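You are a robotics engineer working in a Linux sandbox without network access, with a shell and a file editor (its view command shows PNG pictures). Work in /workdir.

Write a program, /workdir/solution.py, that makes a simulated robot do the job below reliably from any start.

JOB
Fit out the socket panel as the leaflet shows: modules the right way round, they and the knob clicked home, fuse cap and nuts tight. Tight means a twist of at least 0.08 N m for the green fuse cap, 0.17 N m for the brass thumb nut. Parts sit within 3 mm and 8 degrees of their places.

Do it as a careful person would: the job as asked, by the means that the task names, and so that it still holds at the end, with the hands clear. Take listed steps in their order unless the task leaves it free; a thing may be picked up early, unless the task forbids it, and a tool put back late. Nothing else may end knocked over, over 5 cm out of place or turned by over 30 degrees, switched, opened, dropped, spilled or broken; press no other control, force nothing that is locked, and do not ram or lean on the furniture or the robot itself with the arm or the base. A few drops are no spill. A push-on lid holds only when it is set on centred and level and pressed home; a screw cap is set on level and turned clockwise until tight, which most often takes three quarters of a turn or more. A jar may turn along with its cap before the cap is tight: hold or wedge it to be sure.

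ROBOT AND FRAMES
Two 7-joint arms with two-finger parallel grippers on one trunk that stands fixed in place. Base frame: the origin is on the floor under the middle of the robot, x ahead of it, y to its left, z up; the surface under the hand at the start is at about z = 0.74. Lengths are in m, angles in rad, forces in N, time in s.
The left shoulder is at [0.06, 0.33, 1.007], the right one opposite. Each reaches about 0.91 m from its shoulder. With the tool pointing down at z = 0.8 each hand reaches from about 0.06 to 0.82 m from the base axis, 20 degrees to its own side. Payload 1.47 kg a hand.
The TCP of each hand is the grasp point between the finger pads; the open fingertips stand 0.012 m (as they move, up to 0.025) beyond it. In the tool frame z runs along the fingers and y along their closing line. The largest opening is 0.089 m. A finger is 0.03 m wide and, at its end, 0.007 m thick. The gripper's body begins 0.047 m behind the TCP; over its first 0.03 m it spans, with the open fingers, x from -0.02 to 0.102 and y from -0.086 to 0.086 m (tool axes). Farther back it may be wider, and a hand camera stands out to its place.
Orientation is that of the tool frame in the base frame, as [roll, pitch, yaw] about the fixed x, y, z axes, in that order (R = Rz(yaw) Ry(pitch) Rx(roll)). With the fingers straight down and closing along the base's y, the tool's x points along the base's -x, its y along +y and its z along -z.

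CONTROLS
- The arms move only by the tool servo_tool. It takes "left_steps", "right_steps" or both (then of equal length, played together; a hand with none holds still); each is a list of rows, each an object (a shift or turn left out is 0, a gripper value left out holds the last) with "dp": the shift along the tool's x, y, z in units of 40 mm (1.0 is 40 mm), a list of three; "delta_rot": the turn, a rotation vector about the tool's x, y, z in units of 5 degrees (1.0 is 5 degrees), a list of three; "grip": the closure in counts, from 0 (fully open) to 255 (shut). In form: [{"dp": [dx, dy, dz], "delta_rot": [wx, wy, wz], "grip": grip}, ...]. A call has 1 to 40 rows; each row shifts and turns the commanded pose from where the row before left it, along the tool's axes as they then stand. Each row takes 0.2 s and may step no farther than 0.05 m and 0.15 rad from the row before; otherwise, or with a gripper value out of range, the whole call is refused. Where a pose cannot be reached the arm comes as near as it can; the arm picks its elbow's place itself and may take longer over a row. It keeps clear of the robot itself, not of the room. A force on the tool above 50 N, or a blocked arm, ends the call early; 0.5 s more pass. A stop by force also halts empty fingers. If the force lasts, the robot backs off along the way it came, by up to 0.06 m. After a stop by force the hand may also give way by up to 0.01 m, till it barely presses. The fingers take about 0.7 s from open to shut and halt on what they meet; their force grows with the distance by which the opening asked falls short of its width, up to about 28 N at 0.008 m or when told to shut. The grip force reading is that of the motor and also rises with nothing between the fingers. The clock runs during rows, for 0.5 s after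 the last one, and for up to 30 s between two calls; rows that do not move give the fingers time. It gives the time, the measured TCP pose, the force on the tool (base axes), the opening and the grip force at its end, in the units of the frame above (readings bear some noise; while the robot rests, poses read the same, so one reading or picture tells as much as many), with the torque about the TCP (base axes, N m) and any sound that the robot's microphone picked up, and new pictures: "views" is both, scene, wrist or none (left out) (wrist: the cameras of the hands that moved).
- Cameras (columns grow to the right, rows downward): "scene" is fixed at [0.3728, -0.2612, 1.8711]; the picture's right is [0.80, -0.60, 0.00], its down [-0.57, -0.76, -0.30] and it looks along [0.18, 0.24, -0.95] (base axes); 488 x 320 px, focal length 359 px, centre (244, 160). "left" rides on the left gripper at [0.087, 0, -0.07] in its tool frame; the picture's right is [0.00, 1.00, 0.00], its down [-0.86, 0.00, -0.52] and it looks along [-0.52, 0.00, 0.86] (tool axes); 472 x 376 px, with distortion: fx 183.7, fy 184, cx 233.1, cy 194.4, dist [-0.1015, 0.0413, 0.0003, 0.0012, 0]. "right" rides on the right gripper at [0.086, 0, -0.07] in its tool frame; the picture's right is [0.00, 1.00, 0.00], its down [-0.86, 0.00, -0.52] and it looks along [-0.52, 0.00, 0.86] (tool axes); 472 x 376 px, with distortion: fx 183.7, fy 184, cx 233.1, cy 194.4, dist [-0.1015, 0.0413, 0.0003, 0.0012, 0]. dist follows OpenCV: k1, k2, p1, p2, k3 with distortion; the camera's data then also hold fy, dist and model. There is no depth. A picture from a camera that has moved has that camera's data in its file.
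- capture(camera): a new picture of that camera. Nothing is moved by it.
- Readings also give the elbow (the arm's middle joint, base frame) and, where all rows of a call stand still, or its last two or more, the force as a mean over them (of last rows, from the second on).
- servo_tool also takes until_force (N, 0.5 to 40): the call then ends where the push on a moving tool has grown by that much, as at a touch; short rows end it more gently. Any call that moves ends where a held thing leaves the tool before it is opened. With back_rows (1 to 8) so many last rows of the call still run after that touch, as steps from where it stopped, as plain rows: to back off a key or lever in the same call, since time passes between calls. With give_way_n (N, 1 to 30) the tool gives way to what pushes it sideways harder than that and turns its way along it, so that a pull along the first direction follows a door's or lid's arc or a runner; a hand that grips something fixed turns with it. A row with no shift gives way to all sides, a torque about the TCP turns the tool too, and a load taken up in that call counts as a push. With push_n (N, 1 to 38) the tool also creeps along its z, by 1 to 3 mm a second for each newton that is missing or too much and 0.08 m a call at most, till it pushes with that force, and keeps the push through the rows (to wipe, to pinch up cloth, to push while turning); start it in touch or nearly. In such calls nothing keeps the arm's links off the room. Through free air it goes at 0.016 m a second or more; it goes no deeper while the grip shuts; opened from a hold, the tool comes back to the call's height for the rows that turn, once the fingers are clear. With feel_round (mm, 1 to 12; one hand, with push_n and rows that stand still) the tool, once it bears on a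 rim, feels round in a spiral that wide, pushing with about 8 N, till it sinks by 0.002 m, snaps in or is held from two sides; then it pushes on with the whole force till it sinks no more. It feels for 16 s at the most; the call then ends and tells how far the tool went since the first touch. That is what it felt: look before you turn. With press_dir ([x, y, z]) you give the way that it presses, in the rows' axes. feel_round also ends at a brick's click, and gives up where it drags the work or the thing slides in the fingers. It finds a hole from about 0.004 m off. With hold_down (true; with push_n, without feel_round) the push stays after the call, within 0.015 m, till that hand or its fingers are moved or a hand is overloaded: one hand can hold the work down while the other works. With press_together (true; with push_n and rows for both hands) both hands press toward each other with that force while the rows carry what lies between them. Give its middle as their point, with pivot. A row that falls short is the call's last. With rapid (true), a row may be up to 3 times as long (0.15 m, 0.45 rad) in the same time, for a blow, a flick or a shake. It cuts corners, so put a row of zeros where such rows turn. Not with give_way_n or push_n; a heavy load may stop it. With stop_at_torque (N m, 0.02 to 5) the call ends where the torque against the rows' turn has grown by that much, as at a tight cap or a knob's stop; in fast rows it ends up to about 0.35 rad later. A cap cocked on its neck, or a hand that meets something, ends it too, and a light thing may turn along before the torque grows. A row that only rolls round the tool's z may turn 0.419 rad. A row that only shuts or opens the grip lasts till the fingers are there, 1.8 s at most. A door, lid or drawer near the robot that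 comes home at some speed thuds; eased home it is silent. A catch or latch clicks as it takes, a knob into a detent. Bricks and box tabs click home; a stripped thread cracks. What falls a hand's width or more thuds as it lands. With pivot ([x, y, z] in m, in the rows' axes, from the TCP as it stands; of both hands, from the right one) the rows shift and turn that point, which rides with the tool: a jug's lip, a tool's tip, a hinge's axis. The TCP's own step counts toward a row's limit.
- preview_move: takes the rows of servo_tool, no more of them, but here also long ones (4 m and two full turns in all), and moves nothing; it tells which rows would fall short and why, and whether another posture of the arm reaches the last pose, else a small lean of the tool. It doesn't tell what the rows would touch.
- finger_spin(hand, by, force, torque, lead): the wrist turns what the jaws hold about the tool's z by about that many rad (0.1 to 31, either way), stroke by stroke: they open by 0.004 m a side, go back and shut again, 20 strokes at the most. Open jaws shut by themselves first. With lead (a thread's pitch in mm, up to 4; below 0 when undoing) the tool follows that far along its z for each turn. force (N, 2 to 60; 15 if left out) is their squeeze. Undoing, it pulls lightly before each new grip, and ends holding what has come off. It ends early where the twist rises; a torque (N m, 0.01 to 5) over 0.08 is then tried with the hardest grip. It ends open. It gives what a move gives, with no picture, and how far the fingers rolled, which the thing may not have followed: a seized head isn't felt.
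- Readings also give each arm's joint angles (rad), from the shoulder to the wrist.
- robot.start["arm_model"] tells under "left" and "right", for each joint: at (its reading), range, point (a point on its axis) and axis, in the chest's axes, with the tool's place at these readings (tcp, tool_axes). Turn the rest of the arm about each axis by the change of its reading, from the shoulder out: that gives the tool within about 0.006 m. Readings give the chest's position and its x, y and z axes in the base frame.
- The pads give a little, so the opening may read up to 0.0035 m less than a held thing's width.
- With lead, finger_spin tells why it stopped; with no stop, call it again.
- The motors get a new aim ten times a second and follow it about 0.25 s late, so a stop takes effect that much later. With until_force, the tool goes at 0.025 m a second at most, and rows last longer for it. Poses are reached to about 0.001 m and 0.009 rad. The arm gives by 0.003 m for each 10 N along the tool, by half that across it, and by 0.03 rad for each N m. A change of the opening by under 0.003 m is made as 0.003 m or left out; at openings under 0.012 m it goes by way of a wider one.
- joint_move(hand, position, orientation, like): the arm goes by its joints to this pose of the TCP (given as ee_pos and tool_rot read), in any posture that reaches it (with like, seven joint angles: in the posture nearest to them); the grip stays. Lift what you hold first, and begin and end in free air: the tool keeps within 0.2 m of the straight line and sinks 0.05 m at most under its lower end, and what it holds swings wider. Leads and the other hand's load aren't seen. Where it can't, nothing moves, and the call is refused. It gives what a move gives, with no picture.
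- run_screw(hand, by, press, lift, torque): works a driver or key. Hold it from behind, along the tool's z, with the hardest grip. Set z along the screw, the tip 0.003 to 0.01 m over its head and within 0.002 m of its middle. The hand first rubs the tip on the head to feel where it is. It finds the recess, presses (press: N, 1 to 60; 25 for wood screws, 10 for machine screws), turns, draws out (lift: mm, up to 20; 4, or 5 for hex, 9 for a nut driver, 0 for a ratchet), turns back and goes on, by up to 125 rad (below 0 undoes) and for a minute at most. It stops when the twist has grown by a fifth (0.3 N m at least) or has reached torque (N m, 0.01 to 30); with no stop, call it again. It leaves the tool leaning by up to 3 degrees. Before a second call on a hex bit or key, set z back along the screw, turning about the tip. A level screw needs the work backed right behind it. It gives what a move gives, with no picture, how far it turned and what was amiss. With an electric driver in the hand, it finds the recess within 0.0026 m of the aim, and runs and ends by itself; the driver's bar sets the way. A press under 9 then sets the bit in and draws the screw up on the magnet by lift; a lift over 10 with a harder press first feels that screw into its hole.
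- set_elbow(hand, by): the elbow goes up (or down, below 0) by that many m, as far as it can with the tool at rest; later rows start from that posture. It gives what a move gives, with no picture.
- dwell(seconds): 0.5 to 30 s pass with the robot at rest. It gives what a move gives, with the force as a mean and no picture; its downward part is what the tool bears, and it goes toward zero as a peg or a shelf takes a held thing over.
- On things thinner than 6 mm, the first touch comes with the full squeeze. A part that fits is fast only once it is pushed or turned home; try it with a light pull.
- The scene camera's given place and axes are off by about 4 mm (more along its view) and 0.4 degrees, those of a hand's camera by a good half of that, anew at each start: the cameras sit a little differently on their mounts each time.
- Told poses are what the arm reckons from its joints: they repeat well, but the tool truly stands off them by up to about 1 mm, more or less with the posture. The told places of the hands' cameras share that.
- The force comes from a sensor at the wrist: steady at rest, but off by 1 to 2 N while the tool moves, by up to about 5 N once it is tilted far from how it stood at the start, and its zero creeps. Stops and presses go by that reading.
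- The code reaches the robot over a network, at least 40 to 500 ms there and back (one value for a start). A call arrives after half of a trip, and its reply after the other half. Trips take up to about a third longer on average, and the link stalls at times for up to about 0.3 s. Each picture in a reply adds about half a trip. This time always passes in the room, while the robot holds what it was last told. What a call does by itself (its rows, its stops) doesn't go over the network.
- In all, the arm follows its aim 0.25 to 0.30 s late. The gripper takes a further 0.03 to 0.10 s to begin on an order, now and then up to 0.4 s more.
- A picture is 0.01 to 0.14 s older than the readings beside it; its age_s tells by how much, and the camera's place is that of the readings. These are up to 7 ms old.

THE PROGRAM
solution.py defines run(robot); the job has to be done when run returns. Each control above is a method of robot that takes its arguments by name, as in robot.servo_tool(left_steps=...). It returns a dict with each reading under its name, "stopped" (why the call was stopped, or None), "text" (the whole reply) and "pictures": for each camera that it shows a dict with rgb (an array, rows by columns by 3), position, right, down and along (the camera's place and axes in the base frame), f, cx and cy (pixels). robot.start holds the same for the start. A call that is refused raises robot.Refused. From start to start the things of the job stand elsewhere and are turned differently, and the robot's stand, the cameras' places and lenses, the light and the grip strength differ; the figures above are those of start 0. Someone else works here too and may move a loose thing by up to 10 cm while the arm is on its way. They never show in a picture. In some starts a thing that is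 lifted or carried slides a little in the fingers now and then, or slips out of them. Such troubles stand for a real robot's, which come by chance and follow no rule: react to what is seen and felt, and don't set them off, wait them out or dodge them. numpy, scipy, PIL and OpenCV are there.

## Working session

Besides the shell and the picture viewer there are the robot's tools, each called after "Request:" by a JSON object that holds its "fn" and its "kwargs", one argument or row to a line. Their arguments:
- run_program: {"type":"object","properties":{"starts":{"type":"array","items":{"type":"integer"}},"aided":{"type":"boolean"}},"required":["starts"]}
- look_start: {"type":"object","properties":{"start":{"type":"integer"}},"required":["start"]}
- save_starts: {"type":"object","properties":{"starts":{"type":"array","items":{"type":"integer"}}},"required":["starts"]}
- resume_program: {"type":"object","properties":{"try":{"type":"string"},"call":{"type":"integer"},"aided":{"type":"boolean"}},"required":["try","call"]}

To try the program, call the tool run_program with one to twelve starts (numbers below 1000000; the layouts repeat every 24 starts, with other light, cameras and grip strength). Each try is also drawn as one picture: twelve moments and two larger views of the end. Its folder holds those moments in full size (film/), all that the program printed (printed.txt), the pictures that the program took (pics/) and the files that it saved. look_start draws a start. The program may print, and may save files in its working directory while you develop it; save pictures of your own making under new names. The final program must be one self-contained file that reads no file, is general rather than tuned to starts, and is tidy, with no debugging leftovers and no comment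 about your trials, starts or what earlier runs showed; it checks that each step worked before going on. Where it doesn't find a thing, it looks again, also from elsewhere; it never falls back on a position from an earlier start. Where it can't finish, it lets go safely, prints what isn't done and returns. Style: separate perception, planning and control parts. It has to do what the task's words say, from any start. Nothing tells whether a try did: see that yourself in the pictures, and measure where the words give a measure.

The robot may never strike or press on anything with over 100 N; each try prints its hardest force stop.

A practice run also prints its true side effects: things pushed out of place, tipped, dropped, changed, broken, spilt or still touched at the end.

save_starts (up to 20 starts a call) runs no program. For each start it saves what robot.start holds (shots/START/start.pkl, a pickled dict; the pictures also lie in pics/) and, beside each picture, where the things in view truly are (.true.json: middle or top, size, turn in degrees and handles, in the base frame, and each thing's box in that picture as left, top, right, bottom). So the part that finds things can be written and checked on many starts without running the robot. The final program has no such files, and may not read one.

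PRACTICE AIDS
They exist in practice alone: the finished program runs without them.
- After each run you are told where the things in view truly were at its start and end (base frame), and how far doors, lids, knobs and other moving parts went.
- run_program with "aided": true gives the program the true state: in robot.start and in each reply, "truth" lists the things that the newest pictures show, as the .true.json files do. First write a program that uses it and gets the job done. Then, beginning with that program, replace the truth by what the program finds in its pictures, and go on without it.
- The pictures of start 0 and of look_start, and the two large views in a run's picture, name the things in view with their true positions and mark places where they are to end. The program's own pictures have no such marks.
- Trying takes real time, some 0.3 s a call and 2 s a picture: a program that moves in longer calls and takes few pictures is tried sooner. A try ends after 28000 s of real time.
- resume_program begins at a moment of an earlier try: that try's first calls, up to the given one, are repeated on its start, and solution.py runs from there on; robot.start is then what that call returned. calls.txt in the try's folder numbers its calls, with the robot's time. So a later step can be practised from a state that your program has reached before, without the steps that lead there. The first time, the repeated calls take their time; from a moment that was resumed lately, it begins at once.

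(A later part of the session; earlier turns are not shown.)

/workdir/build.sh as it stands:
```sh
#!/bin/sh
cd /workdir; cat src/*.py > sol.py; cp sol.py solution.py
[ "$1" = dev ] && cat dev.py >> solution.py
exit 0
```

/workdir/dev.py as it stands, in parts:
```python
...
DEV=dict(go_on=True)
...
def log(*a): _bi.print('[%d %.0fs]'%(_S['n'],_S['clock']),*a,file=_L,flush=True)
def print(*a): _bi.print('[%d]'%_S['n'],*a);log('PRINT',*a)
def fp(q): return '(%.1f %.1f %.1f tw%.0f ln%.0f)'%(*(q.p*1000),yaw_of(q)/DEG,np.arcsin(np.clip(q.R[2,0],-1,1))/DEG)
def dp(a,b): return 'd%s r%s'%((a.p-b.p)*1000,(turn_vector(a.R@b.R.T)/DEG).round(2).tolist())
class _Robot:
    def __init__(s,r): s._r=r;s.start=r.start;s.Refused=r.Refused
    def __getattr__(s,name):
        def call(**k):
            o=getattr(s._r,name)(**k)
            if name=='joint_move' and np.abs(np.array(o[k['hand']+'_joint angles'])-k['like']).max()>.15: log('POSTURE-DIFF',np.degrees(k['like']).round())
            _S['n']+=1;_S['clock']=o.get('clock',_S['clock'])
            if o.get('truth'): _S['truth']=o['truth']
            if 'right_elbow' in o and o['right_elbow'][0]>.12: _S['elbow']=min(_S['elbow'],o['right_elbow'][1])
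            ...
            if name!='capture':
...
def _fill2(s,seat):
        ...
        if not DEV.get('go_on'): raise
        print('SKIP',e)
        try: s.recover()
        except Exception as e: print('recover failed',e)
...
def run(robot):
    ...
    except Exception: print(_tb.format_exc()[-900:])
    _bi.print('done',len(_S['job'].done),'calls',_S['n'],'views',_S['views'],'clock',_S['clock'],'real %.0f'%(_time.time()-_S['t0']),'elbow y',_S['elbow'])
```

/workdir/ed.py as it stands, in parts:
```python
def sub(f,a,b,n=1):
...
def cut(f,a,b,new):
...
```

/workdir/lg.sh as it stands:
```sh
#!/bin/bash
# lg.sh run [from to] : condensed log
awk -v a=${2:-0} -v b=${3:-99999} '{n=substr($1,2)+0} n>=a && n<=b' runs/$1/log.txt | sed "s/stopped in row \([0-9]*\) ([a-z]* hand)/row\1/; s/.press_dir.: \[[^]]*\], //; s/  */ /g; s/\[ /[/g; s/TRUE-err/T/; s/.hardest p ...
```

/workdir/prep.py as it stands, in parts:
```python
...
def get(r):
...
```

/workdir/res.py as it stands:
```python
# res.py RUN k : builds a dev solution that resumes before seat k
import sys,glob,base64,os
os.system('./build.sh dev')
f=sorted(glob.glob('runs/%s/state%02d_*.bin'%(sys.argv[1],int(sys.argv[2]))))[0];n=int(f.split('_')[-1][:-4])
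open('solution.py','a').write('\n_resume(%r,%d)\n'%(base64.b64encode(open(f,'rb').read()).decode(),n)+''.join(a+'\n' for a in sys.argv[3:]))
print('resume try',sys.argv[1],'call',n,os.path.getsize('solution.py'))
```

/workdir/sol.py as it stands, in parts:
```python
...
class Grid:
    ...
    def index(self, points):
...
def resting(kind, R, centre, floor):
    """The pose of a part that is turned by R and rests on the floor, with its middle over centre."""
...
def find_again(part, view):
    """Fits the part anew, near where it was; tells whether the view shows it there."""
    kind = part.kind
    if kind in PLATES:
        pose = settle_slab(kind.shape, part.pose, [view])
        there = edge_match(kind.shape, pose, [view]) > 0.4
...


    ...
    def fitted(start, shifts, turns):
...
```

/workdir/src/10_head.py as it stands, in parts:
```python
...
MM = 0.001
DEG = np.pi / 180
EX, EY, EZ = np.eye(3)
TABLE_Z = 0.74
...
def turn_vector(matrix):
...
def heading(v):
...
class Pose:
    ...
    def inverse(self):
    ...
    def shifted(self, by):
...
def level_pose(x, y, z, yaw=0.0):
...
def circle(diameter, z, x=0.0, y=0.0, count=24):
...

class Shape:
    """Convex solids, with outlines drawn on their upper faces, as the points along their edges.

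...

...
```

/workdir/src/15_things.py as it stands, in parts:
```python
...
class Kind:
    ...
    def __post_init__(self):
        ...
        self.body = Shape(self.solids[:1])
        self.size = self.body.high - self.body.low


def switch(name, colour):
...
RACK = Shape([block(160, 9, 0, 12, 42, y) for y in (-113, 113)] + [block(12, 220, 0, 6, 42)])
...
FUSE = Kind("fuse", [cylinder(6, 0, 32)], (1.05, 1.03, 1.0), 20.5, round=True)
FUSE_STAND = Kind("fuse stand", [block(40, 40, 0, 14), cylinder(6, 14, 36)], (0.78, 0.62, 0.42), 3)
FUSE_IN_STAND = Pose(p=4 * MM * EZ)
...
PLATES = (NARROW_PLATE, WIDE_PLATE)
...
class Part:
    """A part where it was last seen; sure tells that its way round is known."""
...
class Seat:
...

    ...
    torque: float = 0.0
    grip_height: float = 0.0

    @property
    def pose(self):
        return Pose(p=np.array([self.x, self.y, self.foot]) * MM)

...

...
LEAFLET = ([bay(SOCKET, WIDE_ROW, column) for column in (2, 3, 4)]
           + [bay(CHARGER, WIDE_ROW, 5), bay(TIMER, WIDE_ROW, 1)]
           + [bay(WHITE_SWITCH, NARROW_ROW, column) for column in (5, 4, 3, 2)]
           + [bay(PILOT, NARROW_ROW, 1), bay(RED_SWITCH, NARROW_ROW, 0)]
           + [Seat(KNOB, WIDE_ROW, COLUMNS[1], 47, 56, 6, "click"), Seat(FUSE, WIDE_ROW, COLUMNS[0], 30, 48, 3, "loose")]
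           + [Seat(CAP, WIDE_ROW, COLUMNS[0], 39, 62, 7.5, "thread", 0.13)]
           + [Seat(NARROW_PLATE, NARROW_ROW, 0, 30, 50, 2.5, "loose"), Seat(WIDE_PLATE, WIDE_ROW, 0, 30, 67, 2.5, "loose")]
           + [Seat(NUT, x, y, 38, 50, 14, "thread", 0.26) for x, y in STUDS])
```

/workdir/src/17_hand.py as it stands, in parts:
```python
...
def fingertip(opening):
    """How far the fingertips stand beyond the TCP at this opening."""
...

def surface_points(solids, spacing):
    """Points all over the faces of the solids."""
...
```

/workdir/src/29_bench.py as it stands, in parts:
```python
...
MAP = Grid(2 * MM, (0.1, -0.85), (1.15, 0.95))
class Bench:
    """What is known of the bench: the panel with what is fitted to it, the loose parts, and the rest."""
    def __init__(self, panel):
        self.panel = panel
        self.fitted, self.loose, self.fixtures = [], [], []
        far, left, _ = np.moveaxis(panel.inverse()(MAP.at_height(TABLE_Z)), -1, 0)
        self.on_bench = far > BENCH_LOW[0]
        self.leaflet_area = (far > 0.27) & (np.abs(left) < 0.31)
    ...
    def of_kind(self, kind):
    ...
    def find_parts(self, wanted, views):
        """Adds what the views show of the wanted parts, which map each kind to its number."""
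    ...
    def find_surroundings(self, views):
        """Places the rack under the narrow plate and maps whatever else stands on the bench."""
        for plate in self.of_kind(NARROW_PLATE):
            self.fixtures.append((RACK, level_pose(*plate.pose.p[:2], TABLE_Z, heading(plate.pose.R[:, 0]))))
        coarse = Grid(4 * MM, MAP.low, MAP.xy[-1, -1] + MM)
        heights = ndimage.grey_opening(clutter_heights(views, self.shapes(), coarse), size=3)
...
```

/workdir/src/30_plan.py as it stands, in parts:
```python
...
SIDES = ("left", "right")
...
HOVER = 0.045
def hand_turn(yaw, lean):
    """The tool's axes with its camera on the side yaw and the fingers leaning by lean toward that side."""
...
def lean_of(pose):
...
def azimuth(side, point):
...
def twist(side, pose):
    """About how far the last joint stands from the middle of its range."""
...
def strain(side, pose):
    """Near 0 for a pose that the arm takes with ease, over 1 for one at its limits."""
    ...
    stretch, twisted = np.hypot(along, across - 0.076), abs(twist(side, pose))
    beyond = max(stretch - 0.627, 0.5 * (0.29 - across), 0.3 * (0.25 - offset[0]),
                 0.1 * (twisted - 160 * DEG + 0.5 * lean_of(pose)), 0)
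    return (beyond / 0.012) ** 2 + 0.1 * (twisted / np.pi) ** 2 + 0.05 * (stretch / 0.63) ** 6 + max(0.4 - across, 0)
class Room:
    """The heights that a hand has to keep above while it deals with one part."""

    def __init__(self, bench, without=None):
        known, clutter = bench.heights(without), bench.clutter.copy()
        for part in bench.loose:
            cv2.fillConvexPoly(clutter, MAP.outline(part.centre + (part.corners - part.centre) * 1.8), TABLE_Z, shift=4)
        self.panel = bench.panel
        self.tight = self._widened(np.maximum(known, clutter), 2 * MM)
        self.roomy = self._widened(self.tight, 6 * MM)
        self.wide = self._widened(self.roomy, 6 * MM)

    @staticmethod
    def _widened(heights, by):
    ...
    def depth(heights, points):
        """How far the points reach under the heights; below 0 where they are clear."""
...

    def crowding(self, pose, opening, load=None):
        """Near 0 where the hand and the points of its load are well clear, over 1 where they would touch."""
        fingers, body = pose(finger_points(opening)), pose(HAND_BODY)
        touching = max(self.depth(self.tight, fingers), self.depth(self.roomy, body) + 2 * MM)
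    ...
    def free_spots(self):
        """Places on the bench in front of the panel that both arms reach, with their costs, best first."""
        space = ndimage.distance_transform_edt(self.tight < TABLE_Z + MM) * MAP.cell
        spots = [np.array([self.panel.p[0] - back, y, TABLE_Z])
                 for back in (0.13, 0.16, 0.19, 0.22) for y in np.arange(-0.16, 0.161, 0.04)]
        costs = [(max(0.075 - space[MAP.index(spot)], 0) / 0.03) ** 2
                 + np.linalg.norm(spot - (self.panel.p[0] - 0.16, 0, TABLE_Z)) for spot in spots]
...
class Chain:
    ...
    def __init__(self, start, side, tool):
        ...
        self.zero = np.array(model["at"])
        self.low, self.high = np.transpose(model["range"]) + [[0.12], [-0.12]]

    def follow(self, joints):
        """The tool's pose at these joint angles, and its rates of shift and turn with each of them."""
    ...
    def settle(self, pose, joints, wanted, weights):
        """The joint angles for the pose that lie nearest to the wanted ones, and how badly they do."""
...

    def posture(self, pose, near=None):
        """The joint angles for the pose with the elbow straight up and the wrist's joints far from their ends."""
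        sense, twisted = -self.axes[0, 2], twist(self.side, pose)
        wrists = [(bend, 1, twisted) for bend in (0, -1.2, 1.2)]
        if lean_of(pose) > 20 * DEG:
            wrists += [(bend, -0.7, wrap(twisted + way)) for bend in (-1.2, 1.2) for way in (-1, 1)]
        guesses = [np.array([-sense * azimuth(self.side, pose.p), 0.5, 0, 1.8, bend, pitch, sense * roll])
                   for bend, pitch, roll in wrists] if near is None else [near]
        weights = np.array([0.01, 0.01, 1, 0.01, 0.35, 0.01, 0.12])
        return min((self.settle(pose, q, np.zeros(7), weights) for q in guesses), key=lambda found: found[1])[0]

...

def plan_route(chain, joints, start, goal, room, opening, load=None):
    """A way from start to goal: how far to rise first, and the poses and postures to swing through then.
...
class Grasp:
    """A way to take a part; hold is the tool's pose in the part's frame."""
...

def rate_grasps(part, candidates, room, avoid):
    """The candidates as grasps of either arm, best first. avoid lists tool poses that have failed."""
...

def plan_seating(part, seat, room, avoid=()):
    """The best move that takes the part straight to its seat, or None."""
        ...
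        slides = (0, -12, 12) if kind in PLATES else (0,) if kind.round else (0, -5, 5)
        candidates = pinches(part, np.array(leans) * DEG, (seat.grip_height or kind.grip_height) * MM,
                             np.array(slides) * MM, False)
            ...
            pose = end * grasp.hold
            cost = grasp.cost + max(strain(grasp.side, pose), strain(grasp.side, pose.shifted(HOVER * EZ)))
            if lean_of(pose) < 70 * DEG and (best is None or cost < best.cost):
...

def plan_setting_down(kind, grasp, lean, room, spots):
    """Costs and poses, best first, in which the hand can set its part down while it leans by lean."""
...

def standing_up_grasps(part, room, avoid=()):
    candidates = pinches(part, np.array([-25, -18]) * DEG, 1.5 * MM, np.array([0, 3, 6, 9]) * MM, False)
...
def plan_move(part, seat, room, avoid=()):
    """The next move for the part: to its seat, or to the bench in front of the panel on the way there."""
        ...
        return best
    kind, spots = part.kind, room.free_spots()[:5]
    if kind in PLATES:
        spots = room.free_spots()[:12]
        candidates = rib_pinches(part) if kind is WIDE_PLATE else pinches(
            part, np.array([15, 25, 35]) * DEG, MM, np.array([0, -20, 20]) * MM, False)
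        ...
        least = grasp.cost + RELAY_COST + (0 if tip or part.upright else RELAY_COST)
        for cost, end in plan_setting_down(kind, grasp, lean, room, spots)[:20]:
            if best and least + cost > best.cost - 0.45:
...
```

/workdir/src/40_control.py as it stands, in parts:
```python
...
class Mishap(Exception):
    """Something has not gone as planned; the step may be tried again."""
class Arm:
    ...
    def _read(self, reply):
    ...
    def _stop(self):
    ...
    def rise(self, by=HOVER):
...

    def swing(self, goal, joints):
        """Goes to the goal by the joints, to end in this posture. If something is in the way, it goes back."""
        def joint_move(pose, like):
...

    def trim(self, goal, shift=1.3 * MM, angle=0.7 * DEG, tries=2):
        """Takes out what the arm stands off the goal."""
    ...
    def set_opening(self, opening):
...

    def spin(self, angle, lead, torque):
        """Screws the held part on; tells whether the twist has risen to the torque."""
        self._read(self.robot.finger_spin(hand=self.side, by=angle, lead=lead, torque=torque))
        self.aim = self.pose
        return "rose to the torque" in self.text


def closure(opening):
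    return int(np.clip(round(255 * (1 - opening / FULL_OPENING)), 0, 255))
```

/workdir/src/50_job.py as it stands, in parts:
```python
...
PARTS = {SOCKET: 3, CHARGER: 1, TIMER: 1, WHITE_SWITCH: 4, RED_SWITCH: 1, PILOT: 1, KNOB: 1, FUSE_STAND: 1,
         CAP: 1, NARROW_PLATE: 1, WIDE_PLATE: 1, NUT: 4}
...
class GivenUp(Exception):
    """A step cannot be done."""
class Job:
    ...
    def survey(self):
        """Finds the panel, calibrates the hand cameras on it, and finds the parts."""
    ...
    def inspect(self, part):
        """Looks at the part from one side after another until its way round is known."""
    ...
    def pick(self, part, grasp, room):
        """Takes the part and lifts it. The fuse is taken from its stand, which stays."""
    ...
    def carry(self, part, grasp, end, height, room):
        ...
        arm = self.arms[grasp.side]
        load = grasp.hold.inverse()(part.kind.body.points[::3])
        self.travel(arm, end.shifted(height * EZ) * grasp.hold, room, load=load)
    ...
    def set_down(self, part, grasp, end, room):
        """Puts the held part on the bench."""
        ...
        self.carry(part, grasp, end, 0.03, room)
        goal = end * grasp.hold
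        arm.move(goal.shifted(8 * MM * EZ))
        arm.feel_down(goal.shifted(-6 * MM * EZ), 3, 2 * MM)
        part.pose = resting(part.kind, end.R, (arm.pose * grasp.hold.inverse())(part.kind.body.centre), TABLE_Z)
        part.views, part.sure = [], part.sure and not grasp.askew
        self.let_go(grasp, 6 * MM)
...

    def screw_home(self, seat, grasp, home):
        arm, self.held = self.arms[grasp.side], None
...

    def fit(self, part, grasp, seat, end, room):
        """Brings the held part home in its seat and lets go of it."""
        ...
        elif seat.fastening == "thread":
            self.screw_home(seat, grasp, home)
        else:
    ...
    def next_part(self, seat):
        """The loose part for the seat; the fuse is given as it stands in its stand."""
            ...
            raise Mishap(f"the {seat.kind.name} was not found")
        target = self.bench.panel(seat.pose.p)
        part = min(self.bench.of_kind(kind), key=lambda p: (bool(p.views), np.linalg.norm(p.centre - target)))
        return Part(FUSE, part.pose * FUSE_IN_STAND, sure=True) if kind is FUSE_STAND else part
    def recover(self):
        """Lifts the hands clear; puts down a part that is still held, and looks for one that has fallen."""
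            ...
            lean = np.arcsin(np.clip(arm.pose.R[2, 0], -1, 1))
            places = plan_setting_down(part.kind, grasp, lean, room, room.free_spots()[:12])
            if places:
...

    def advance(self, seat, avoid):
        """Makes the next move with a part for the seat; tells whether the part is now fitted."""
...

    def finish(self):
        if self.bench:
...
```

```bash
cd /workdir
cat > e.py <<'EOF'
from ed import *
cut('30_plan.py','    def posture(self, pose, near=None):','def plan_route','''    def posture(self, pose, near=None):
        """The joint angles for the pose with the elbow straight up and the wrist's joints far from their ends."""
        sense = -self.axes[0, 2]
        guess = np.array([-sense * azimuth(self.side, pose.p), 0.5, 0, 1.8, 0, 1, sense * twist(self.side, pose)])
        guesses = [guess + bend * np.eye(7)[4] for bend in (0, -1.2, 1.2)] if near is None else [near]
        weights = np.array([0.01, 0.01, 1, 0.01, 0.35, 0.01, 0.12])
        return min((self.settle(pose, q, np.zeros(7), weights) for q in guesses), key=lambda found: found[1])[0]


''')
sub('30_plan.py','''        self.low, self.high = np.transpose(model["range"]) + [[0.12], [-0.12]]
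''','''        self.low, self.high = np.transpose(model["range"]) + [[0.12], [-0.12]]
        self.low[5] = -35 * DEG  # bent back any farther, the hand comes near the forearm
''')
sub('30_plan.py','''    beyond = max(stretch - 0.627, 0.5 * (0.29 - across), 0.3 * (0.25 - offset[0]),
                 0.1 * (twisted - 160 * DEG + 0.5 * lean_of(pose)), 0)''','''    lean = lean_of(pose)
    beyond = max(stretch - 0.627, 0.5 * (0.29 - across), 0.3 * (0.25 - offset[0]),
                 0.1 * (twisted - 160 * DEG + 0.5 * lean), 0.1 * (lean - twisted) * (lean > 55 * DEG), 0)''')
# room with failed poses
sub('30_plan.py','''    """The heights that a hand has to keep above while it deals with one part."""

    def __init__(self, bench, without=None):
''','''    """The heights that a hand has to keep above while it deals with one part, and the poses that have failed."""

    def __init__(self, bench, without=None, failed=()):
        self.failed = list(failed)
''')
sub('30_plan.py','''        self.panel = bench.panel
        self.tight''','''        self.panel, self.rack = bench.panel, bench.rack
        self.tight''')
sub('30_plan.py','''    def crowding(self, pose, opening, load=None):''','''    def effort(self, side, pose):
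        """The strain of coming down to the pose, and more where a pose like it has failed."""
        failures = sum(np.linalg.norm(other.p - pose.p) < 0.03
                       and np.linalg.norm(turn_vector(other.R.T @ pose.R)) < 20 * DEG for other in self.failed)
        return max(strain(side, pose), strain(side, pose.shifted(HOVER * EZ))) + 0.6 * failures

    def crowding(self, pose, opening, load=None):''')
cut('30_plan.py','def rate_grasps','def plan_seating','''def rate_grasps(part, candidates, room):
    """The candidates as grasps of either arm, best first."""
    grasps, back = [], part.pose.inverse()
    for pose, width, cost, askew in candidates:
        efforts = {side: room.effort(side, pose) for side in SIDES}
        if min(efforts.values()) > 4:
            continue
        closed = room.crowding(pose, width)
        crowding, opening = min((max(closed, room.crowding(pose, width + 2 * gap)) + extra, width + 2 * gap)
                                for gap, extra in ((7 * MM, 0), (4.5 * MM, 0.1), (2.5 * MM, 0.35)))
        grasps += [Grasp(side, back * pose, width, opening, cost + crowding + efforts[side], askew) for side in SIDES]
    return sorted(grasps, key=lambda grasp: grasp.cost)


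''')
s=open('src/30_plan.py').read()
s=s.replace(', avoid=())',')').replace('room, avoid)','room)')
s=s.replace("cost = grasp.cost + max(strain(grasp.side, pose), strain(grasp.side, pose.shifted(HOVER * EZ)))","cost = grasp.cost + room.effort(grasp.side, pose)")
open('src/30_plan.py','w').write(s)
cut('30_plan.py','def plan_setting_down','def standing_up_grasps','''def plan_setting_down(kind, grasp, lean, room, count):
    """Costs and poses, best first, in which the hand can set its part down while it leans by lean."""
    load, options, spots = grasp.hold.inverse()(kind.skin), [], room.free_spots()[:count]
    if kind in PLATES and room.rack:
        spots.append((0, room.rack((-4 * MM, 0, RACK.high[2]))))
    for spot_cost, spot in spots:
        for yaw in heading(room.panel.R[:, 0]) + np.arange(24) * 15 * DEG:
            R = hand_turn(yaw, lean) @ grasp.hold.R.T
            if kind in PLATES and R[:, 0] @ room.panel.R[:, 0] < 0.99:
                continue
            end = resting(kind, R, spot, spot[2])
            pose = end * grasp.hold
            cost = spot_cost + room.effort(grasp.side, pose)
            if cost < 3:
                options.append((cost + room.crowding(pose, grasp.width + 10 * MM, load), end))
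    return sorted(options, key=lambda option: option[0])


''')
sub('30_plan.py','''    kind, spots = part.kind, room.free_spots()[:5]
    if kind in PLATES:
        spots = room.free_spots()[:12]
''','''    kind = part.kind
    if kind in PLATES:
''')
sub('30_plan.py','plan_setting_down(kind, grasp, lean, room, spots)[:20]','plan_setting_down(kind, grasp, lean, room, 12 if kind in PLATES else 5)[:20]')
sub('30_plan.py','''        space = ndimage.distance_transform_edt(self.tight < TABLE_Z + MM) * MAP.cell
''','''        if self._space is None:
            self._space = ndimage.distance_transform_edt(self.tight < TABLE_Z + MM) * MAP.cell
''')
sub('30_plan.py','0.075 - space[','0.075 - self._space[')
sub('30_plan.py','''        self.wide = self._widened(self.roomy, 6 * MM)
''','''        self.wide = self._widened(self.roomy, 6 * MM)
        self._space = None
''')
sub('29_bench.py','        self.fitted, self.loose, self.fixtures = [], [], []\n','        self.fitted, self.loose, self.fixtures = [], [], []\n        self.rack = None\n')
sub('29_bench.py','''            self.fixtures.append((RACK, level_pose(*plate.pose.p[:2], TABLE_Z, heading(plate.pose.R[:, 0]))))
''','''            self.rack = level_pose(*plate.pose.p[:2], TABLE_Z, heading(plate.pose.R[:, 0]))
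            self.fixtures.append((RACK, self.rack))
''')
# surface points move up to the geometry part
s=open('src/17_hand.py').read();i=s.index('def surface_points');j=s.index('HAND_BODY')
sp=s[i:j];open('src/17_hand.py','w').write(s[:i].rstrip('\n')+'\n\n\n'+s[j:])
sub('10_head.py','class Shape:',sp+'class Shape:')
sub('15_things.py','        self.size = self.body.high - self.body.low\n','        self.size = self.body.high - self.body.low\n        self.skin = surface_points(self.solids[:1], (12 if self.windows else 8) * MM)\n')
# control
cut('40_control.py','    def swing(self, goal, joints):','    def trim(','''    def _joint_move(self, pose, joints, splits=2):
        """One move by the joints; where the robot refuses it, it is made in two halves."""
        try:
            self.aim = pose
            self._read(self.robot.joint_move(hand=self.side, position=pose.p.tolist(), like=joints.tolist(),
                                             orientation=Rotation.from_matrix(pose.R).as_euler("xyz").tolist()))
        except self.robot.Refused as refusal:
            self.aim = self.pose
            if not splits:
                raise Mishap(f"the {self.side} arm refused a move: {refusal}") from None
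            halfway = (self.joints + joints) / 2
            self._joint_move(self.chain.follow(halfway)[0], halfway, splits - 1)
            if not self.stopped:
                self._joint_move(pose, joints, splits - 1)

    def swing(self, goal, joints):
        """Goes to the goal by the joints, to end in this posture. If something is in the way, it goes back."""
        before = self.pose, self.joints
        self._joint_move(goal, joints)
        if self.stopped:
            stop = self._stop()
            if "left the tool" not in self.stopped:
                self._joint_move(*before)
            raise stop

''')
cut('40_control.py','    def spin(self','def closure','''    def spin(self, angle, lead, torque):
        """Screws the held part on; gives how far the fingers have rolled and whether the twist has risen."""
        reply = self.robot.finger_spin(hand=self.side, by=angle, lead=lead, torque=torque)
        self._read(reply)
        self.aim = self.pose
        return abs(float(reply.get("fingers rolled", 0))), "rose to the torque" in self.text


''')
# job
sub('50_job.py','load = grasp.hold.inverse()(part.kind.body.points[::3])','load = grasp.hold.inverse()(part.kind.skin)')
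sub('50_job.py','''(part.kind.body.centre), TABLE_Z)
        part.views, part.sure''','''(part.kind.body.centre), floor)
        part.views, part.sure''')
sub('50_job.py','''        goal = end * grasp.hold
        arm.move(goal.shifted(8''','''        goal, floor = end * grasp.hold, end(part.kind.body.corners)[:, 2].min()
        arm.move(goal.shifted(8''')
cut('50_job.py','    def screw_home(','    def fit(','''    def screw_home(self, seat, grasp, home, room):
        arm, self.held = self.arms[grasp.side], None
        sweep = circle(grasp.width / MM + 40, 0) + (*arm.pose.p[:2], home - fingertip(grasp.width))
        lift = max(room.depth(room.tight, sweep) + MM, 0)  # the open fingers have to clear the neighbours
        if lift:
            arm.set_opening(grasp.width + 8 * MM)
            arm.rise(lift)
        turned, tight = 0.0, False
        for _ in range(6):
            rolled, tight = arm.spin(25, seat.pitch, seat.torque)
            turned += rolled
            if tight or arm.opening < 0.5 * grasp.width:
                break
        down = arm.pose.p[2] - lift - home < 2.5 * MM
        arm.rise()
        if not (tight and down):
            raise GivenUp(f"{seat} did not screw down")

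''')
sub('50_job.py','self.screw_home(seat, grasp, home)','self.screw_home(seat, grasp, home, room)')
sub('15_things.py','    grip_height: float = 0.0\n\n    @property\n    def pose','    pitch: float = 0.0\n\n    @property\n    def pose')
sub('15_things.py','"thread", 0.13)','"thread", 0.13, 2)')
sub('15_things.py','"thread", 0.26)','"thread", 0.26, 0.8)')
sub('30_plan.py','(seat.grip_height or kind.grip_height) * MM','kind.grip_height * MM')
sub('50_job.py','''        target = self.bench.panel(seat.pose.p)
        part = min(self.bench.of_kind(kind), key=lambda p: (bool(p.views), np.linalg.norm(p.centre - target)))''','''        in_front = np.array([self.bench.panel.p[0] - 0.16, 0, TABLE_Z])
        part = min(self.bench.of_kind(kind), key=lambda p: np.linalg.norm(p.centre - in_front))''')
sub('50_job.py','room, room.free_spots()[:12])','room, 12)')
cut('50_job.py','    def advance(self','    def finish(','''    def advance(self, seat, failed):
        """Makes the next move with a part for the seat; tells whether the part is now fitted.

        The pose that the hand is on its way to is kept in failed until it has done its work there.
        """
        part = self.next_part(seat)
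        self.inspect(part)
        room = Room(self.bench, part if part in self.bench.loose else self.bench.of_kind(FUSE_STAND)[0], failed)
        move = plan_move(part, seat, room)
        if move is None:
            raise GivenUp(f"the {part.kind.name} is out of reach")
        failed.append(part.pose * move.grasp.hold)
        self.pick(part, move.grasp, room)
        failed[-1] = move.end * move.grasp.hold
        if move.seats:
            self.fit(part, move.grasp, seat, move.end, room)
            self.bench.loose.remove(part)
        else:
            self.set_down(part, move.grasp, move.end, room)
        failed.pop()
        return move.seats

    def fill(self, seat):
        """Does one step of the leaflet."""
        troubled, failed = False, []
        for _ in range(12):
            try:
                if troubled:
                    self.recover()
                troubled = False
                if self.advance(seat, failed):
                    self.bench.fitted.append((seat.kind, seat.pose))
                    self.wanted[seat.kind] -= 1
                    self.done.append(seat)
                    return
            except Mishap as mishap:
                print(f"Trying again: {mishap}.")
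                troubled = True
        raise GivenUp(f"{seat} could not be fitted")

''')
sub('dev.py',"def print(*a): _bi.print('[%d]'%_S['n'],*a);log('PRINT',*a)","def print(*a):\n    log('PRINT',*a)\n    if not a[0].startswith('Trying'): _bi.print('[%d]'%_S['n'],*a)\n    else: _S['retries']=_S.get('retries',0)+1")
sub('dev.py',"'elbow y',_S['elbow'])","'elbow y',_S['elbow'],'retries',_S.get('retries'))")
sub('dev.py',"            o=getattr(s._r,name)(**k)\n","            try: o=getattr(s._r,name)(**k)\n            except s.Refused as e:\n                _S['n']+=DEV.get('count_refused',1);log('REFUSED',name,e,np.degrees(k.get('like',[])).round());raise\n")
sub('dev.py',"print('SKIP',e)\n","print('SKIP',e);_S['skips']=_S.get('skips',0)+1\n        if _S['skips']>1: raise\n")
EOF
python e.py && ./build.sh dev && grep -c refused runs/014_start0/calls.txt; wc -l runs/014_start0/calls.txt; sed -n 143,147p runs/014_start0/calls.txt
cat > tplan.py <<'EOF'
from tsur import *
def desc(m,part):
    a=part.pose*m.grasp.hold;b=m.end*m.grasp.hold;s=m.grasp.side
    f=lambda q:'(%d,%d tw%d ln%d)'%(q.p[0]*100,q.p[1]*100,twist(s,q)/DEG,round(np.arcsin(q.R[2,0])/DEG))
    return '%s%s%s w%d+%d g%.2f->%s%s %.2f'%(s[0].upper(),f(a),'ask' if m.grasp.askew else '',m.grasp.width*1000+.5,(m.grasp.opening-m.grasp.width)*500,m.grasp.cost,f(b),'FIT' if m.seats else '',m.cost)
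if __name__=='__main__':
  for r in sys.argv[1:]:
    vs,P,T=survey(r)
    b=Bench(P);b.find_parts(dict(PARTS),vs);b.find_surroundings(vs);print(r,len(b.loose))
    for seat in LEAFLET:
        if seat.kind is FUSE:
            st=b.of_kind(FUSE_STAND)[0];b.loose.remove(st);b.fixtures.append((FUSE_STAND.body,st.pose));b.loose.append(Part(FUSE,st.pose*FUSE_IN_STAND))
        if not b.of_kind(seat.kind): print('missing',seat);continue
        part=b.of_kind(seat.kind)[0];out=[];t0=time.time()
        for k in range(4):
            room=Room(b,part);m=plan_move(part,seat,room)
            if m is None: out.append('NONE');break
            out.append(desc(m,part));part.pose=m.end
            if m.seats: break
        b.loose.remove(part);b.fitted.append((seat.kind,seat.pose));print(' ',seat.kind.name[:8],'%.1fs'%(time.time()-t0),' | '.join(out))
EOF
python tplan.py 008_start1 2>&1 | cut -c1-220
```

```text
0
1649 runs/014_start0/calls.txt
143 238.8 s servo_tool
144 240.6 s servo_tool
145 241.7 s servo_tool
146 243.9 s joint_move
147 244.9 s servo_tool
008_start1 20
  socket 0.0s R(54,-40 tw-2 ln0) w42+6 g0.00->(59,0 tw-31 ln0)FIT 0.03
  socket 0.0s R(61,-31 tw88 ln0) w42+6 g0.03->(59,-5 tw63 ln0)FIT 0.06
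  socket 0.0s R(47,-32 tw109 ln0) w42+6 g0.04->(59,-11 tw68 ln0)FIT 0.07
  charger 0.0s R(54,-51 tw68 ln0) w42+6 g0.02->(59,-17 tw73 ln0)FIT 0.05
  timer 0.0s R(62,-38 tw76 ln0) w42+6 g0.03->(59,5 tw54 ln0)FIT 0.07
  white sw 0.5s L(60,23 tw55 ln-18) w32+6 g0.32->(39,-1 tw120 ln72) 1.43 | R(40,0 tw-59 ln0) w22+6 g0.01->(52,-17 tw-18 ln0)FIT 0.02
  white sw 0.4s L(58,37 tw-89 ln-18) w32+6 g0.15->(39,-1 tw120 ln72) 1.26 | R(40,0 tw-59 ln0) w22+6 g0.01->(52,-11 tw-24 ln0)FIT 0.02
  white sw 0.0s L(64,34 tw-74 ln0) w32+6 g0.03->(52,-5 tw-50 ln0)FIT 0.06
  white sw 0.0s L(50,28 tw29 ln0) w22+6 g0.01->(52,0 tw35 ln0)FIT 0.02
  pilot li 0.9s L(65,3 tw24 ln0)ask w34+6 g1.34->(40,0 tw-1 ln0) 3.52 | R(39,0 tw135 ln-18) w18+7 g0.18->(39,2 tw-121 ln72) 1.27 | L(40,0 tw-1 ln0) w18+6 g0.00->(52,5 tw0 ln0)FIT 0.01
  red swit 0.4s L(67,21 tw18 ln-18) w32+4 g0.68->(39,-1 tw120 ln72) 1.82 | L(40,0 tw-61 ln0) w32+6 g0.02->(52,11 tw114 ln0)FIT 0.06
  timer kn 0.0s R(62,-44 tw-3 ln0) w24+6 g0.01->(59,5 tw-5 ln0)FIT 0.05
  fuse 0.1s L(76,28 tw0 ln10) w6+6 g0.05->(59,11 tw7 ln10)FIT 0.06
  fuse cap 0.0s L(62,29 tw4 ln0) w25+6 g0.01->(59,11 tw7 ln0)FIT 0.03
  narrow p 0.0s R(70,-3 tw65 ln8) w46+6 g0.07->(52,-3 tw57 ln8)FIT 0.09
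  wide pla 0.1s R(77,-3 tw-22 ln30) w13+7 g0.20->(69,-3 tw-25 ln30) 1.62 | R(69,-3 tw64 ln8) w56+6 g0.07->(59,-3 tw60 ln8)FIT 0.40
  thumb nu 0.0s R(71,-36 tw4 ln0) w25+6 g0.03->(52,-22 tw1 ln0)FIT 0.04
  thumb nu 0.0s R(74,-27 tw-3 ln0) w25+6 g0.04->(59,-22 tw78 ln0)FIT 0.07
  thumb nu 0.0s R(67,-29 tw-2 ln0) w25+6 g0.02->(52,15 tw-1 ln0)FIT 0.06
  thumb nu 0.3s R(78,-37 tw2 ln10) w25+6 g0.06->(39,0 tw0 ln10) 1.08 | L(40,0 tw-1 ln0) w25+6 g0.00->(59,15 tw-42 ln0)FIT 0.02
```

```bash
cd /workdir && sed -i "s/_S\['n'\]+=DEV.get('count_refused',1);//" dev.py && ./build.sh dev
```

```text
(no output)
```

Request:
{"fn": "run_program", "kwargs": {
  "starts": [1,2,3],
  "aided": true
}}

```text
start 1: the program ran to its end; ended at 1673 s after 706 calls; force stops 0; side effects: none; picture: runs/015_start1/film.png
truly, at the start (base frame, m): white cartridge fuse middle [0.767, 0.285, 0.76], turned 85.0 degrees; narrow cover plate middle [0.7, -0.03, 0.756], turned -90.0 degrees; wide cover plate middle [0.78, -0.03, 0.756], turned -90.0 degrees; white socket module middle [0.48, -0.328, 0.756], turned -71.0 degrees; white socket module middle [0.54, -0.409, 0.756], turned -101.0 degrees; white socket module middle [0.613, -0.317, 0.756], turned -90.0 degrees; grey charger module middle [0.544, -0.511, 0.756], turned -131.0 degrees; blue timer module middle [0.621, -0.383, 0.761], turned -109.0 degrees; white switch module middle [0.509, 0.284, 0.757], turned -66.0 degrees; white switch module middle [0.584, 0.382, 0.751], turned -106.0 degrees; white switch module middle [0.602, 0.227, 0.751], turned 45.0 degrees; white switch module middle [0.648, 0.343, 0.757], turned -74.0 degrees; red switch module middle [0.668, 0.213, 0.751], turned -172.0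 degrees; amber pilot light middle [0.649, 0.037, 0.749], turned -135.0 degrees; black timer knob middle [0.621, -0.443, 0.748], turned 95.0 degrees; green fuse cap middle [0.626, 0.291, 0.754], turned -22.0 degrees
truly, at the end (base frame, m): narrow cover plate middle [0.529, -0.03, 0.774], turned -90.0 degrees; wide cover plate middle [0.597, -0.03, 0.774], turned -90.0 degrees; white socket module middle [0.596, -0.002, 0.77], turned -90.0 degrees; white socket module middle [0.596, -0.115, 0.77], turned -90.0 degrees; white socket module middle [0.596, -0.059, 0.77], turned -90.0 degrees; grey charger module middle [0.596, -0.173, 0.77], turned -90.0 degrees; blue timer module middle [0.596, 0.055, 0.775], turned -90.0 degrees; white switch module middle [0.529, -0.115, 0.771], turned -90.0 degrees; white switch module middle [0.529, -0.002, 0.772], turned -89.0 degrees; white switch module middle [0.529, -0.172, 0.771], turned -90.0 degrees; white switch module middle [0.529, -0.058, 0.771], turned -90.0 degrees; red switch module middle [0.404, -0.001, 0.756], turned -135.0 degrees; amber pilot light middle [0.529, 0.056, 0.771], turned 120.0 degrees; black timer knob middle [0.596, 0.055, 0.795], turned 135.0 degrees; green fuse cap middle [0.596, 0.113, 0.793], turned -32.0 degrees; brass thumb nut middle [0.596, -0.22, 0.784], turned 146.0 degrees
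[507] SKIP the red switch at 142 mm in the narrow row could not be fitted
[702] SKIP the thumb nut at 190 mm in the wide row did not screw down
[702] Stopping: the thumb nut at 190 mm in the wide row did not screw down.
[703] Not fitted: red switch, thumb nut.
done 18 calls 703 views 101 clock 1673.3 real 1478 elbow y -0.3899 retries 1

start 2: the program ran to its end; ended at 1856 s after 728 calls; force stops 1, the hardest at 50 N; side effects: none; picture: runs/015_start2/film.png
truly, at the start (base frame, m): white cartridge fuse middle [0.715, 0.233, 0.76], turned 111.0 degrees; narrow cover plate middle [0.7, -0.08, 0.756], turned -90.0 degrees; wide cover plate middle [0.78, -0.08, 0.756], turned -90.0 degrees; white socket module middle [0.412, -0.363, 0.756], turned -85.0 degrees; white socket module middle [0.511, -0.346, 0.756], turned -93.0 degrees; white socket module middle [0.602, -0.387, 0.756], turned -57.0 degrees; grey charger module middle [0.604, -0.492, 0.756], turned 145.0 degrees; blue timer module middle [0.671, -0.395, 0.761], turned -95.0 degrees; white switch module middle [0.466, 0.2, 0.757], turned -127.0 degrees; white switch module middle [0.48, 0.306, 0.751], turned 81.0 degrees; white switch module middle [0.537, 0.192, 0.751], turned 48.0 degrees; white switch module middle [0.683, 0.297, 0.751], turned 69.0 degrees; red switch module middle [0.642, 0.195, 0.751], turned 48.0 degrees; amber pilot light middle [0.42, 0.302, 0.749], turned -114.0 degrees; black timer knob middle [0.725, -0.496, 0.748], turned -1.0 degrees; green fuse cap middle [0.86, 0.179, 0.754], turned -61.0 degrees
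truly, at the end (base frame, m): narrow cover plate middle [0.529, -0.08, 0.774], turned -90.0 degrees; wide cover plate middle [0.596, -0.079, 0.778], turned -90.0 degrees; white socket module middle [0.596, -0.108, 0.77], turned -90.0 degrees; white socket module middle [0.596, -0.051, 0.77], turned -90.0 degrees; white socket module middle [0.596, -0.165, 0.77], turned -90.0 degrees; grey charger module middle [0.596, -0.222, 0.77], turned -90.0 degrees; blue timer module middle [0.596, 0.006, 0.775], turned -90.0 degrees; white switch module middle [0.529, -0.222, 0.771], turned -90.0 degrees; white switch module middle [0.529, -0.108, 0.771], turned -90.0 degrees; white switch module middle [0.529, -0.165, 0.771], turned -89.0 degrees; white switch module middle [0.529, -0.051, 0.771], turned -91.0 degrees; red switch module middle [0.529, 0.063, 0.772], turned -90.0 degrees; amber pilot light middle [0.529, 0.005, 0.771], turned 160.0 degrees; black timer knob middle [0.596, 0.006, 0.795], turned -2.0 degrees; green fuse cap middle [0.596, 0.063, 0.793], turned -97.0 degrees; brass thumb nut middle [0.529, -0.27, 0.784], turned 83.0 degrees
[719] SKIP the thumb nut at 190 mm in the wide row did not screw down
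[721] Not fitted: thumb nut.
done 19 calls 721 views 104 clock 1856.0 real 1768 elbow y -0.3989 retries 9

start 3: the program ran to its end; ended at 1339 s after 512 calls; force stops 0; side effects: none; picture: runs/015_start3/film.png
truly, at the start (base frame, m): white cartridge fuse middle [0.777, 0.364, 0.76], turned 76.0 degrees; narrow cover plate middle [0.695, 0.105, 0.756], turned -88.0 degrees; wide cover plate middle [0.775, 0.108, 0.756], turned -88.0 degrees; white socket module middle [0.507, -0.143, 0.756], turned -55.0 degrees; white socket module middle [0.454, -0.247, 0.756], turned -128.0 degrees; white socket module middle [0.599, -0.161, 0.756], turned 80.0 degrees; grey charger module middle [0.622, -0.245, 0.756], turned 148.0 degrees; blue timer module middle [0.69, -0.151, 0.761], turned -53.0 degrees; white switch module middle [0.456, 0.296, 0.757], turned -61.0 degrees; white switch module middle [0.474, 0.391, 0.757], turned -57.0 degrees; white switch module middle [0.577, 0.405, 0.757], turned -92.0 degrees; white switch module middle [0.521, 0.463, 0.757], turned -78.0 degrees; red switch module middle [0.643, 0.38, 0.757], turned -98.0 degrees; amber pilot light middle [0.516, 0.344, 0.749], turned -20.0 degrees; black timer knob middle [0.672, -0.356, 0.748], turned -67.0 degrees; green fuse cap middle [0.771, 0.465, 0.754], turned -35.0 degrees
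truly, at the end (base frame, m): narrow cover plate middle [0.529, 0.12, 0.774], turned -90.0 degrees; wide cover plate middle [0.596, 0.12, 0.774], turned -90.0 degrees; white socket module middle [0.596, 0.149, 0.77], turned -90.0 degrees; white socket module middle [0.596, 0.092, 0.77], turned -90.0 degrees; white socket module middle [0.596, 0.035, 0.77], turned -90.0 degrees; grey charger module middle [0.596, -0.022, 0.77], turned -90.0 degrees; blue timer module middle [0.596, 0.206, 0.775], turned -90.0 degrees; white switch module middle [0.529, -0.022, 0.771], turned -90.0 degrees; white switch module middle [0.529, 0.035, 0.771], turned -90.0 degrees; white switch module middle [0.529, 0.092, 0.771], turned -89.0 degrees; white switch module middle [0.529, 0.149, 0.771], turned -89.0 degrees; red switch module middle [0.529, 0.263, 0.771], turned -90.0 degrees; amber pilot light middle [0.529, 0.206, 0.771], turned 121.0 degrees; black timer knob middle [0.596, 0.206, 0.795], turned 5.0 degrees; green fuse cap middle [0.596, 0.263, 0.793], turned -43.0 degrees; brass thumb nut middle [0.596, -0.07, 0.784], turned 138.0 degrees
[366] SKIP the fuse cap at 142 mm in the wide row did not screw down
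[508] SKIP the thumb nut at 190 mm in the narrow row did not screw down
[508] Stopping: the thumb nut at 190 mm in the narrow row did not screw down.
[510] Not fitted: fuse cap, thumb nut, thumb nut.
done 17 calls 510 views 69 clock 1338.6 real 1310 elbow y -0.3371 retries None
```

```bash
cd /workdir; for s in 1 2 3; do echo "--- $s"; ./lg.sh 015_start$s | grep -E "PRINT|POSTURE|REFUSED|finge|hardest|stopped" | cut -c1-200; done
```

```text
--- 1
200 REFUSED joint_move it found no way there; nothing moved [68. 53. -3. 70. -40. 116. 143.]
213 PRINT Trying again: the white switch lies another way round.
268 REFUSED joint_move it found no way there; nothing moved [68. 56. -3. 69. -39. 114. 144.]
316 REFUSED joint_move it found no way there; nothing moved [68. 53. -3. 70. -40. 116. 143.]
507 PRINT SKIP the red switch at 142 mm in the narrow row could not be fitted
557 finge l 0 {by: 25, lead: 2, torque: 0.13} p [596.1 111.9 818.8] F [0.3 -0.2 -0.1] w38.0 [fingers rolled: 18.291, strokes: 8, stopped: the twist at the wrist rose to the torque asked for]
630 finge r 0 {by: 25, lead: 0.8, torque: 0.26} p [528.2 -219.4 811.9] F [-0.1 0.9 -0.6] w37.5 [fingers rolled: 19.199, strokes: 7]
631 finge r 0 {by: 25, lead: 0.8, torque: 0.26} p [528.3 -219.3 810. ] F [-0.3 1.4 -0.4] w37.5 [fingers rolled: 15.708, strokes: 6]
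632 finge r 0 {by: 25, lead: 0.8, torque: 0.26} p [529.1 -218.9 809.7] F [-0.2 1.2 -0.4] w37.5 [fingers rolled: 2.234, strokes: 3, stopped: the twist at the wrist rose to the torque asked for]
649 finge r 0 {by: 25, lead: 0.8, torque: 0.26} p [595.6 -219.3 813.6] F [-0.6 1.2 -0.7] w37.2 [fingers rolled: 20.42, strokes: 7]
650 finge r 0 {by: 25, lead: 0.8, torque: 0.26} p [596.4 -219.6 812.3] F [-0.7 1.4 -0.2] w37.5 [fingers rolled: 15.708, strokes: 6]
651 finge r 0 {by: 25, lead: 0.8, torque: 0.26} p [596.2 -219.4 812.3] F [-0.7 1.1 -0.3] w37.5 [fingers rolled: 1.501, strokes: 3, stopped: the twist at the wrist rose to the torque asked for]
666 finge r 0 {by: 25, lead: 0.8, torque: 0.26} p [529.1 162.1 808. ] F [-0.5 1.4 -0.5] w37.5 [fingers rolled: 18.675, strokes: 7]
667 finge r 0 {by: 25, lead: 0.8, torque: 0.26} p [529.1 160.6 805.5] F [-0.9 1.6 -0.4] w37.5 [fingers rolled: 15.708, strokes: 6]
668 finge r 0 {by: 25, lead: 0.8, torque: 0.26} p [528.9 160.9 804.4] F [-0.9 1.5 -0.4] w37.2 [fingers rolled: 3.613, strokes: 4, stopped: the twist at the wrist rose to the torque asked for]
701 finge l 0 {by: 25, lead: 0.8, torque: 0.26} p [595.8 159.4 836.9] F [-0.5 -0.6 -0.9] w0.0 [fingers rolled: 0.0, strokes: 0, stopped: the jaws are shut, and hold nothing]
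702 PRINT SKIP the thumb nut at 190 mm in the wide row did not screw down
702 PRINT Stopping: the thumb nut at 190 mm in the wide row did not screw down.
703 PRINT Not fitted: red switch, thumb nut.
--- 2
162 PRINT Trying again: the fingers did not close on the white switch as planned.
169 PRINT Trying again: the white switch is not where it was.
173 PRINT Trying again: the white switch lies another way round.
266 REFUSED joint_move it found no way there; nothing moved [68. 56. -3. 70. -39. 114. 145.]
279 PRINT Trying again: the white switch has been moved.
315 REFUSED joint_move it found no way there; nothing moved [68. 59. -4. 68. -39. 113. 145.]
315 POSTURE-DIFF [40. 26. -2. 111. -35. 74. 35.]
316 joint l 0 p [469.3 206. 831.7] F [-0.5 -1.9 1.6] w0.0 [stopped (left hand): the held thing left the tool]
316 PRINT Trying again: the left arm was stopped (left hand): the held thing left the tool.
331 REFUSED joint_move it found no way there; nothing moved [67. 49. -3. 83. -40. 109. 148.]
379 REFUSED joint_move it found no way there; nothing moved [68. 53. -3. 70. -40. 116. 143.]
380 REFUSED joint_move it found no way there; nothing moved [68. 53. -3. 70. -40. 116. 143.]
381 REFUSED joint_move it found no way there; nothing moved [68. 53. -3. 70. -40. 116. 143.]
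381 PRINT Trying again: the left arm refused a move: it found no way there; nothing moved.
382 REFUSED joint_move it found no way there; nothing moved [26. 12. 1. 134. 68. 48. -132.]
511 PRINT Trying again: the fuse cap at 142 mm in the wide row did not go in.
546 finge l 0 {by: 25, lead: 2, torque: 0.13} p [596.5 63.3 816.9] F [0.7 0.5 0. ] w37.2 [fingers rolled: 18.483, strokes: 8, stopped: the twist at the wrist rose to the torque asked for]
556 POSTURE-DIFF [28. 19. 0. 112. -0. 49. -62.]
557 joint r 0 p [700.4 -80.3 832.6] F [0.6 0.2 0. ] w0.0 [stopped (right hand): the held thing left the tool]
557 PRINT Trying again: the right arm was stopped (right hand): the held thing left the tool.
604 PRINT Trying again: the right arm was row2: the held thing left the tool.
645 finge r 0 {by: 25, lead: 0.8, torque: 0.26} p [528.2 -270. 808.7] F [0.9 0.1 0.2] w37.7 [fingers rolled: 19.024, strokes: 7]
646 finge r 0 {by: 25, lead: 0.8, torque: 0.26} p [529.1 -269.1 807.4] F [1. 0.2 0.4] w37.7 [fingers rolled: 15.708, strokes: 6]
647 finge r 0 {by: 25, lead: 0.8, torque: 0.26} p [530.2 -269.8 807.1] F [1. -0.1 0.2] w37.7 [fingers rolled: 8.343, strokes: 7]
648 finge r 0 {by: 25, lead: 0.8, torque: 0.26} p [529. -269.3 806.9] F [0.8 0.1 -0.1] w37.7 [fingers rolled: 0.017, strokes: 2, stopped: the twist at the wrist rose to the torque asked for]
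665 finge r 0 {by: 25, lead: 0.8, torque: 0.26} p [596.2 -269.8 810.3] F [1. -0.1 0.3] w37.7 [fingers rolled: 20.42, strokes: 7]
666 finge r 0 {by: 25, lead: 0.8, torque: 0.26} p [596.1 -269.9 809.8] F [1.2 0. 0. ] w57.6 [fingers rolled: 14.818, strokes: 7, stopped: the twist at the wrist rose to the torque asked for]
682 finge r 0 {by: 25, lead: 0.8, torque: 0.26} p [528.1 109.7 809.8] F [1.2 0.1 0. ] w37.7 [fingers rolled: 18.85, strokes: 7]
683 finge r 0 {by: 25, lead: 0.8, torque: 0.26} p [528.6 110. 807.6] F [1.1 -0.1 0.2] w37.7 [fingers rolled: 15.708, strokes: 6]
684 finge r 0 {by: 25, lead: 0.8, torque: 0.26} p [528.6 109.7 807.5] F [1. 0.2 0.2] w37.7 [fingers rolled: 3.176, strokes: 4, stopped: the twist at the wrist rose to the torque asked for]
718 finge l 0 {by: 25, lead: 0.8, torque: 0.26} p [594.8 110.2 839.8] F [1. 0.8 0. ] w0.0 [fingers rolled: 0.0, strokes: 0, stopped: the jaws are shut, and hold nothing]
719 PRINT SKIP the thumb nut at 190 mm in the wide row did not screw down
721 PRINT Not fitted: thumb nut.
--- 3
214 REFUSED joint_move it found no way there; nothing moved [34. 11. 2. 133. 52. 36. -112.]
239 REFUSED joint_move it found no way there; nothing moved [69. 56. -3. 69. -39. 114. 144.]
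365 finge l 0 {by: 25, lead: 2, torque: 0.13} p [595.5 262.6 820.3] F [0.1 0.2 -0.2] w38.0 [fingers rolled: 18.326, strokes: 8, stopped: the twist at the wrist rose to the torque asked for]
366 PRINT SKIP the fuse cap at 142 mm in the wide row did not screw down
437 finge r 0 {by: 25, lead: 0.8, torque: 0.26} p [528.5 -69.3 808.5] F [-0.5 0.9 0.1] w37.6 [fingers rolled: 19.024, strokes: 7]
438 finge r 0 {by: 25, lead: 0.8, torque: 0.26} p [528.4 -69.4 806.9] F [-0.7 1. -0.1] w37.6 [fingers rolled: 15.708, strokes: 6]
439 finge r 0 {by: 25, lead: 0.8, torque: 0.26} p [528.8 -69.4 807.2] F [-1.2 1. 0.3] w37.6 [fingers rolled: 6.336, strokes: 5, stopped: the twist at the wrist rose to the torque asked for]
471 finge r 0 {by: 25, lead: 0.8, torque: 0.26} p [596.3 -69.8 805.1] F [-0.5 -1.7 -0.8] w36.8 [fingers rolled: 20.071, strokes: 7]
472 finge r 0 {by: 25, lead: 0.8, torque: 0.26} p [596.5 -69.4 803.9] F [-0.3 -0.9 -0.8] w36.0 [fingers rolled: 15.708, strokes: 6]
473 finge r 0 {by: 25, lead: 0.8, torque: 0.26} p [596.3 -68.5 803.7] F [-1.3 0.4 -0.1] w36.4 [fingers rolled: 1.71, strokes: 4, stopped: the twist at the wrist rose to the torque asked for]
505 finge l 0 {by: 25, lead: 0.8, torque: 0.26} p [528.6 309.7 808.9] F [0.1 0.1 -0.6] w37.6 [fingers rolled: 18.85, strokes: 7]
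506 finge l 0 {by: 25, lead: 0.8, torque: 0.26} p [528.8 309.5 808.8] F [0.6 0.4 -0.7] w37.6 [fingers rolled: 16.232, strokes: 6]
507 finge l 0 {by: 25, lead: 0.8, torque: 0.26} p [528.3 309.3 808.8] F [0.3 0.5 -0.7] w36.4 [fingers rolled: 2.304, strokes: 3, stopped: the twist at the wrist rose to the torque asked for]
508 PRINT SKIP the thumb nut at 190 mm in the narrow row did not screw down
508 PRINT Stopping: the thumb nut at 190 mm in the narrow row did not screw down.
510 PRINT Not fitted: fuse cap, thumb nut, thumb nut.
```

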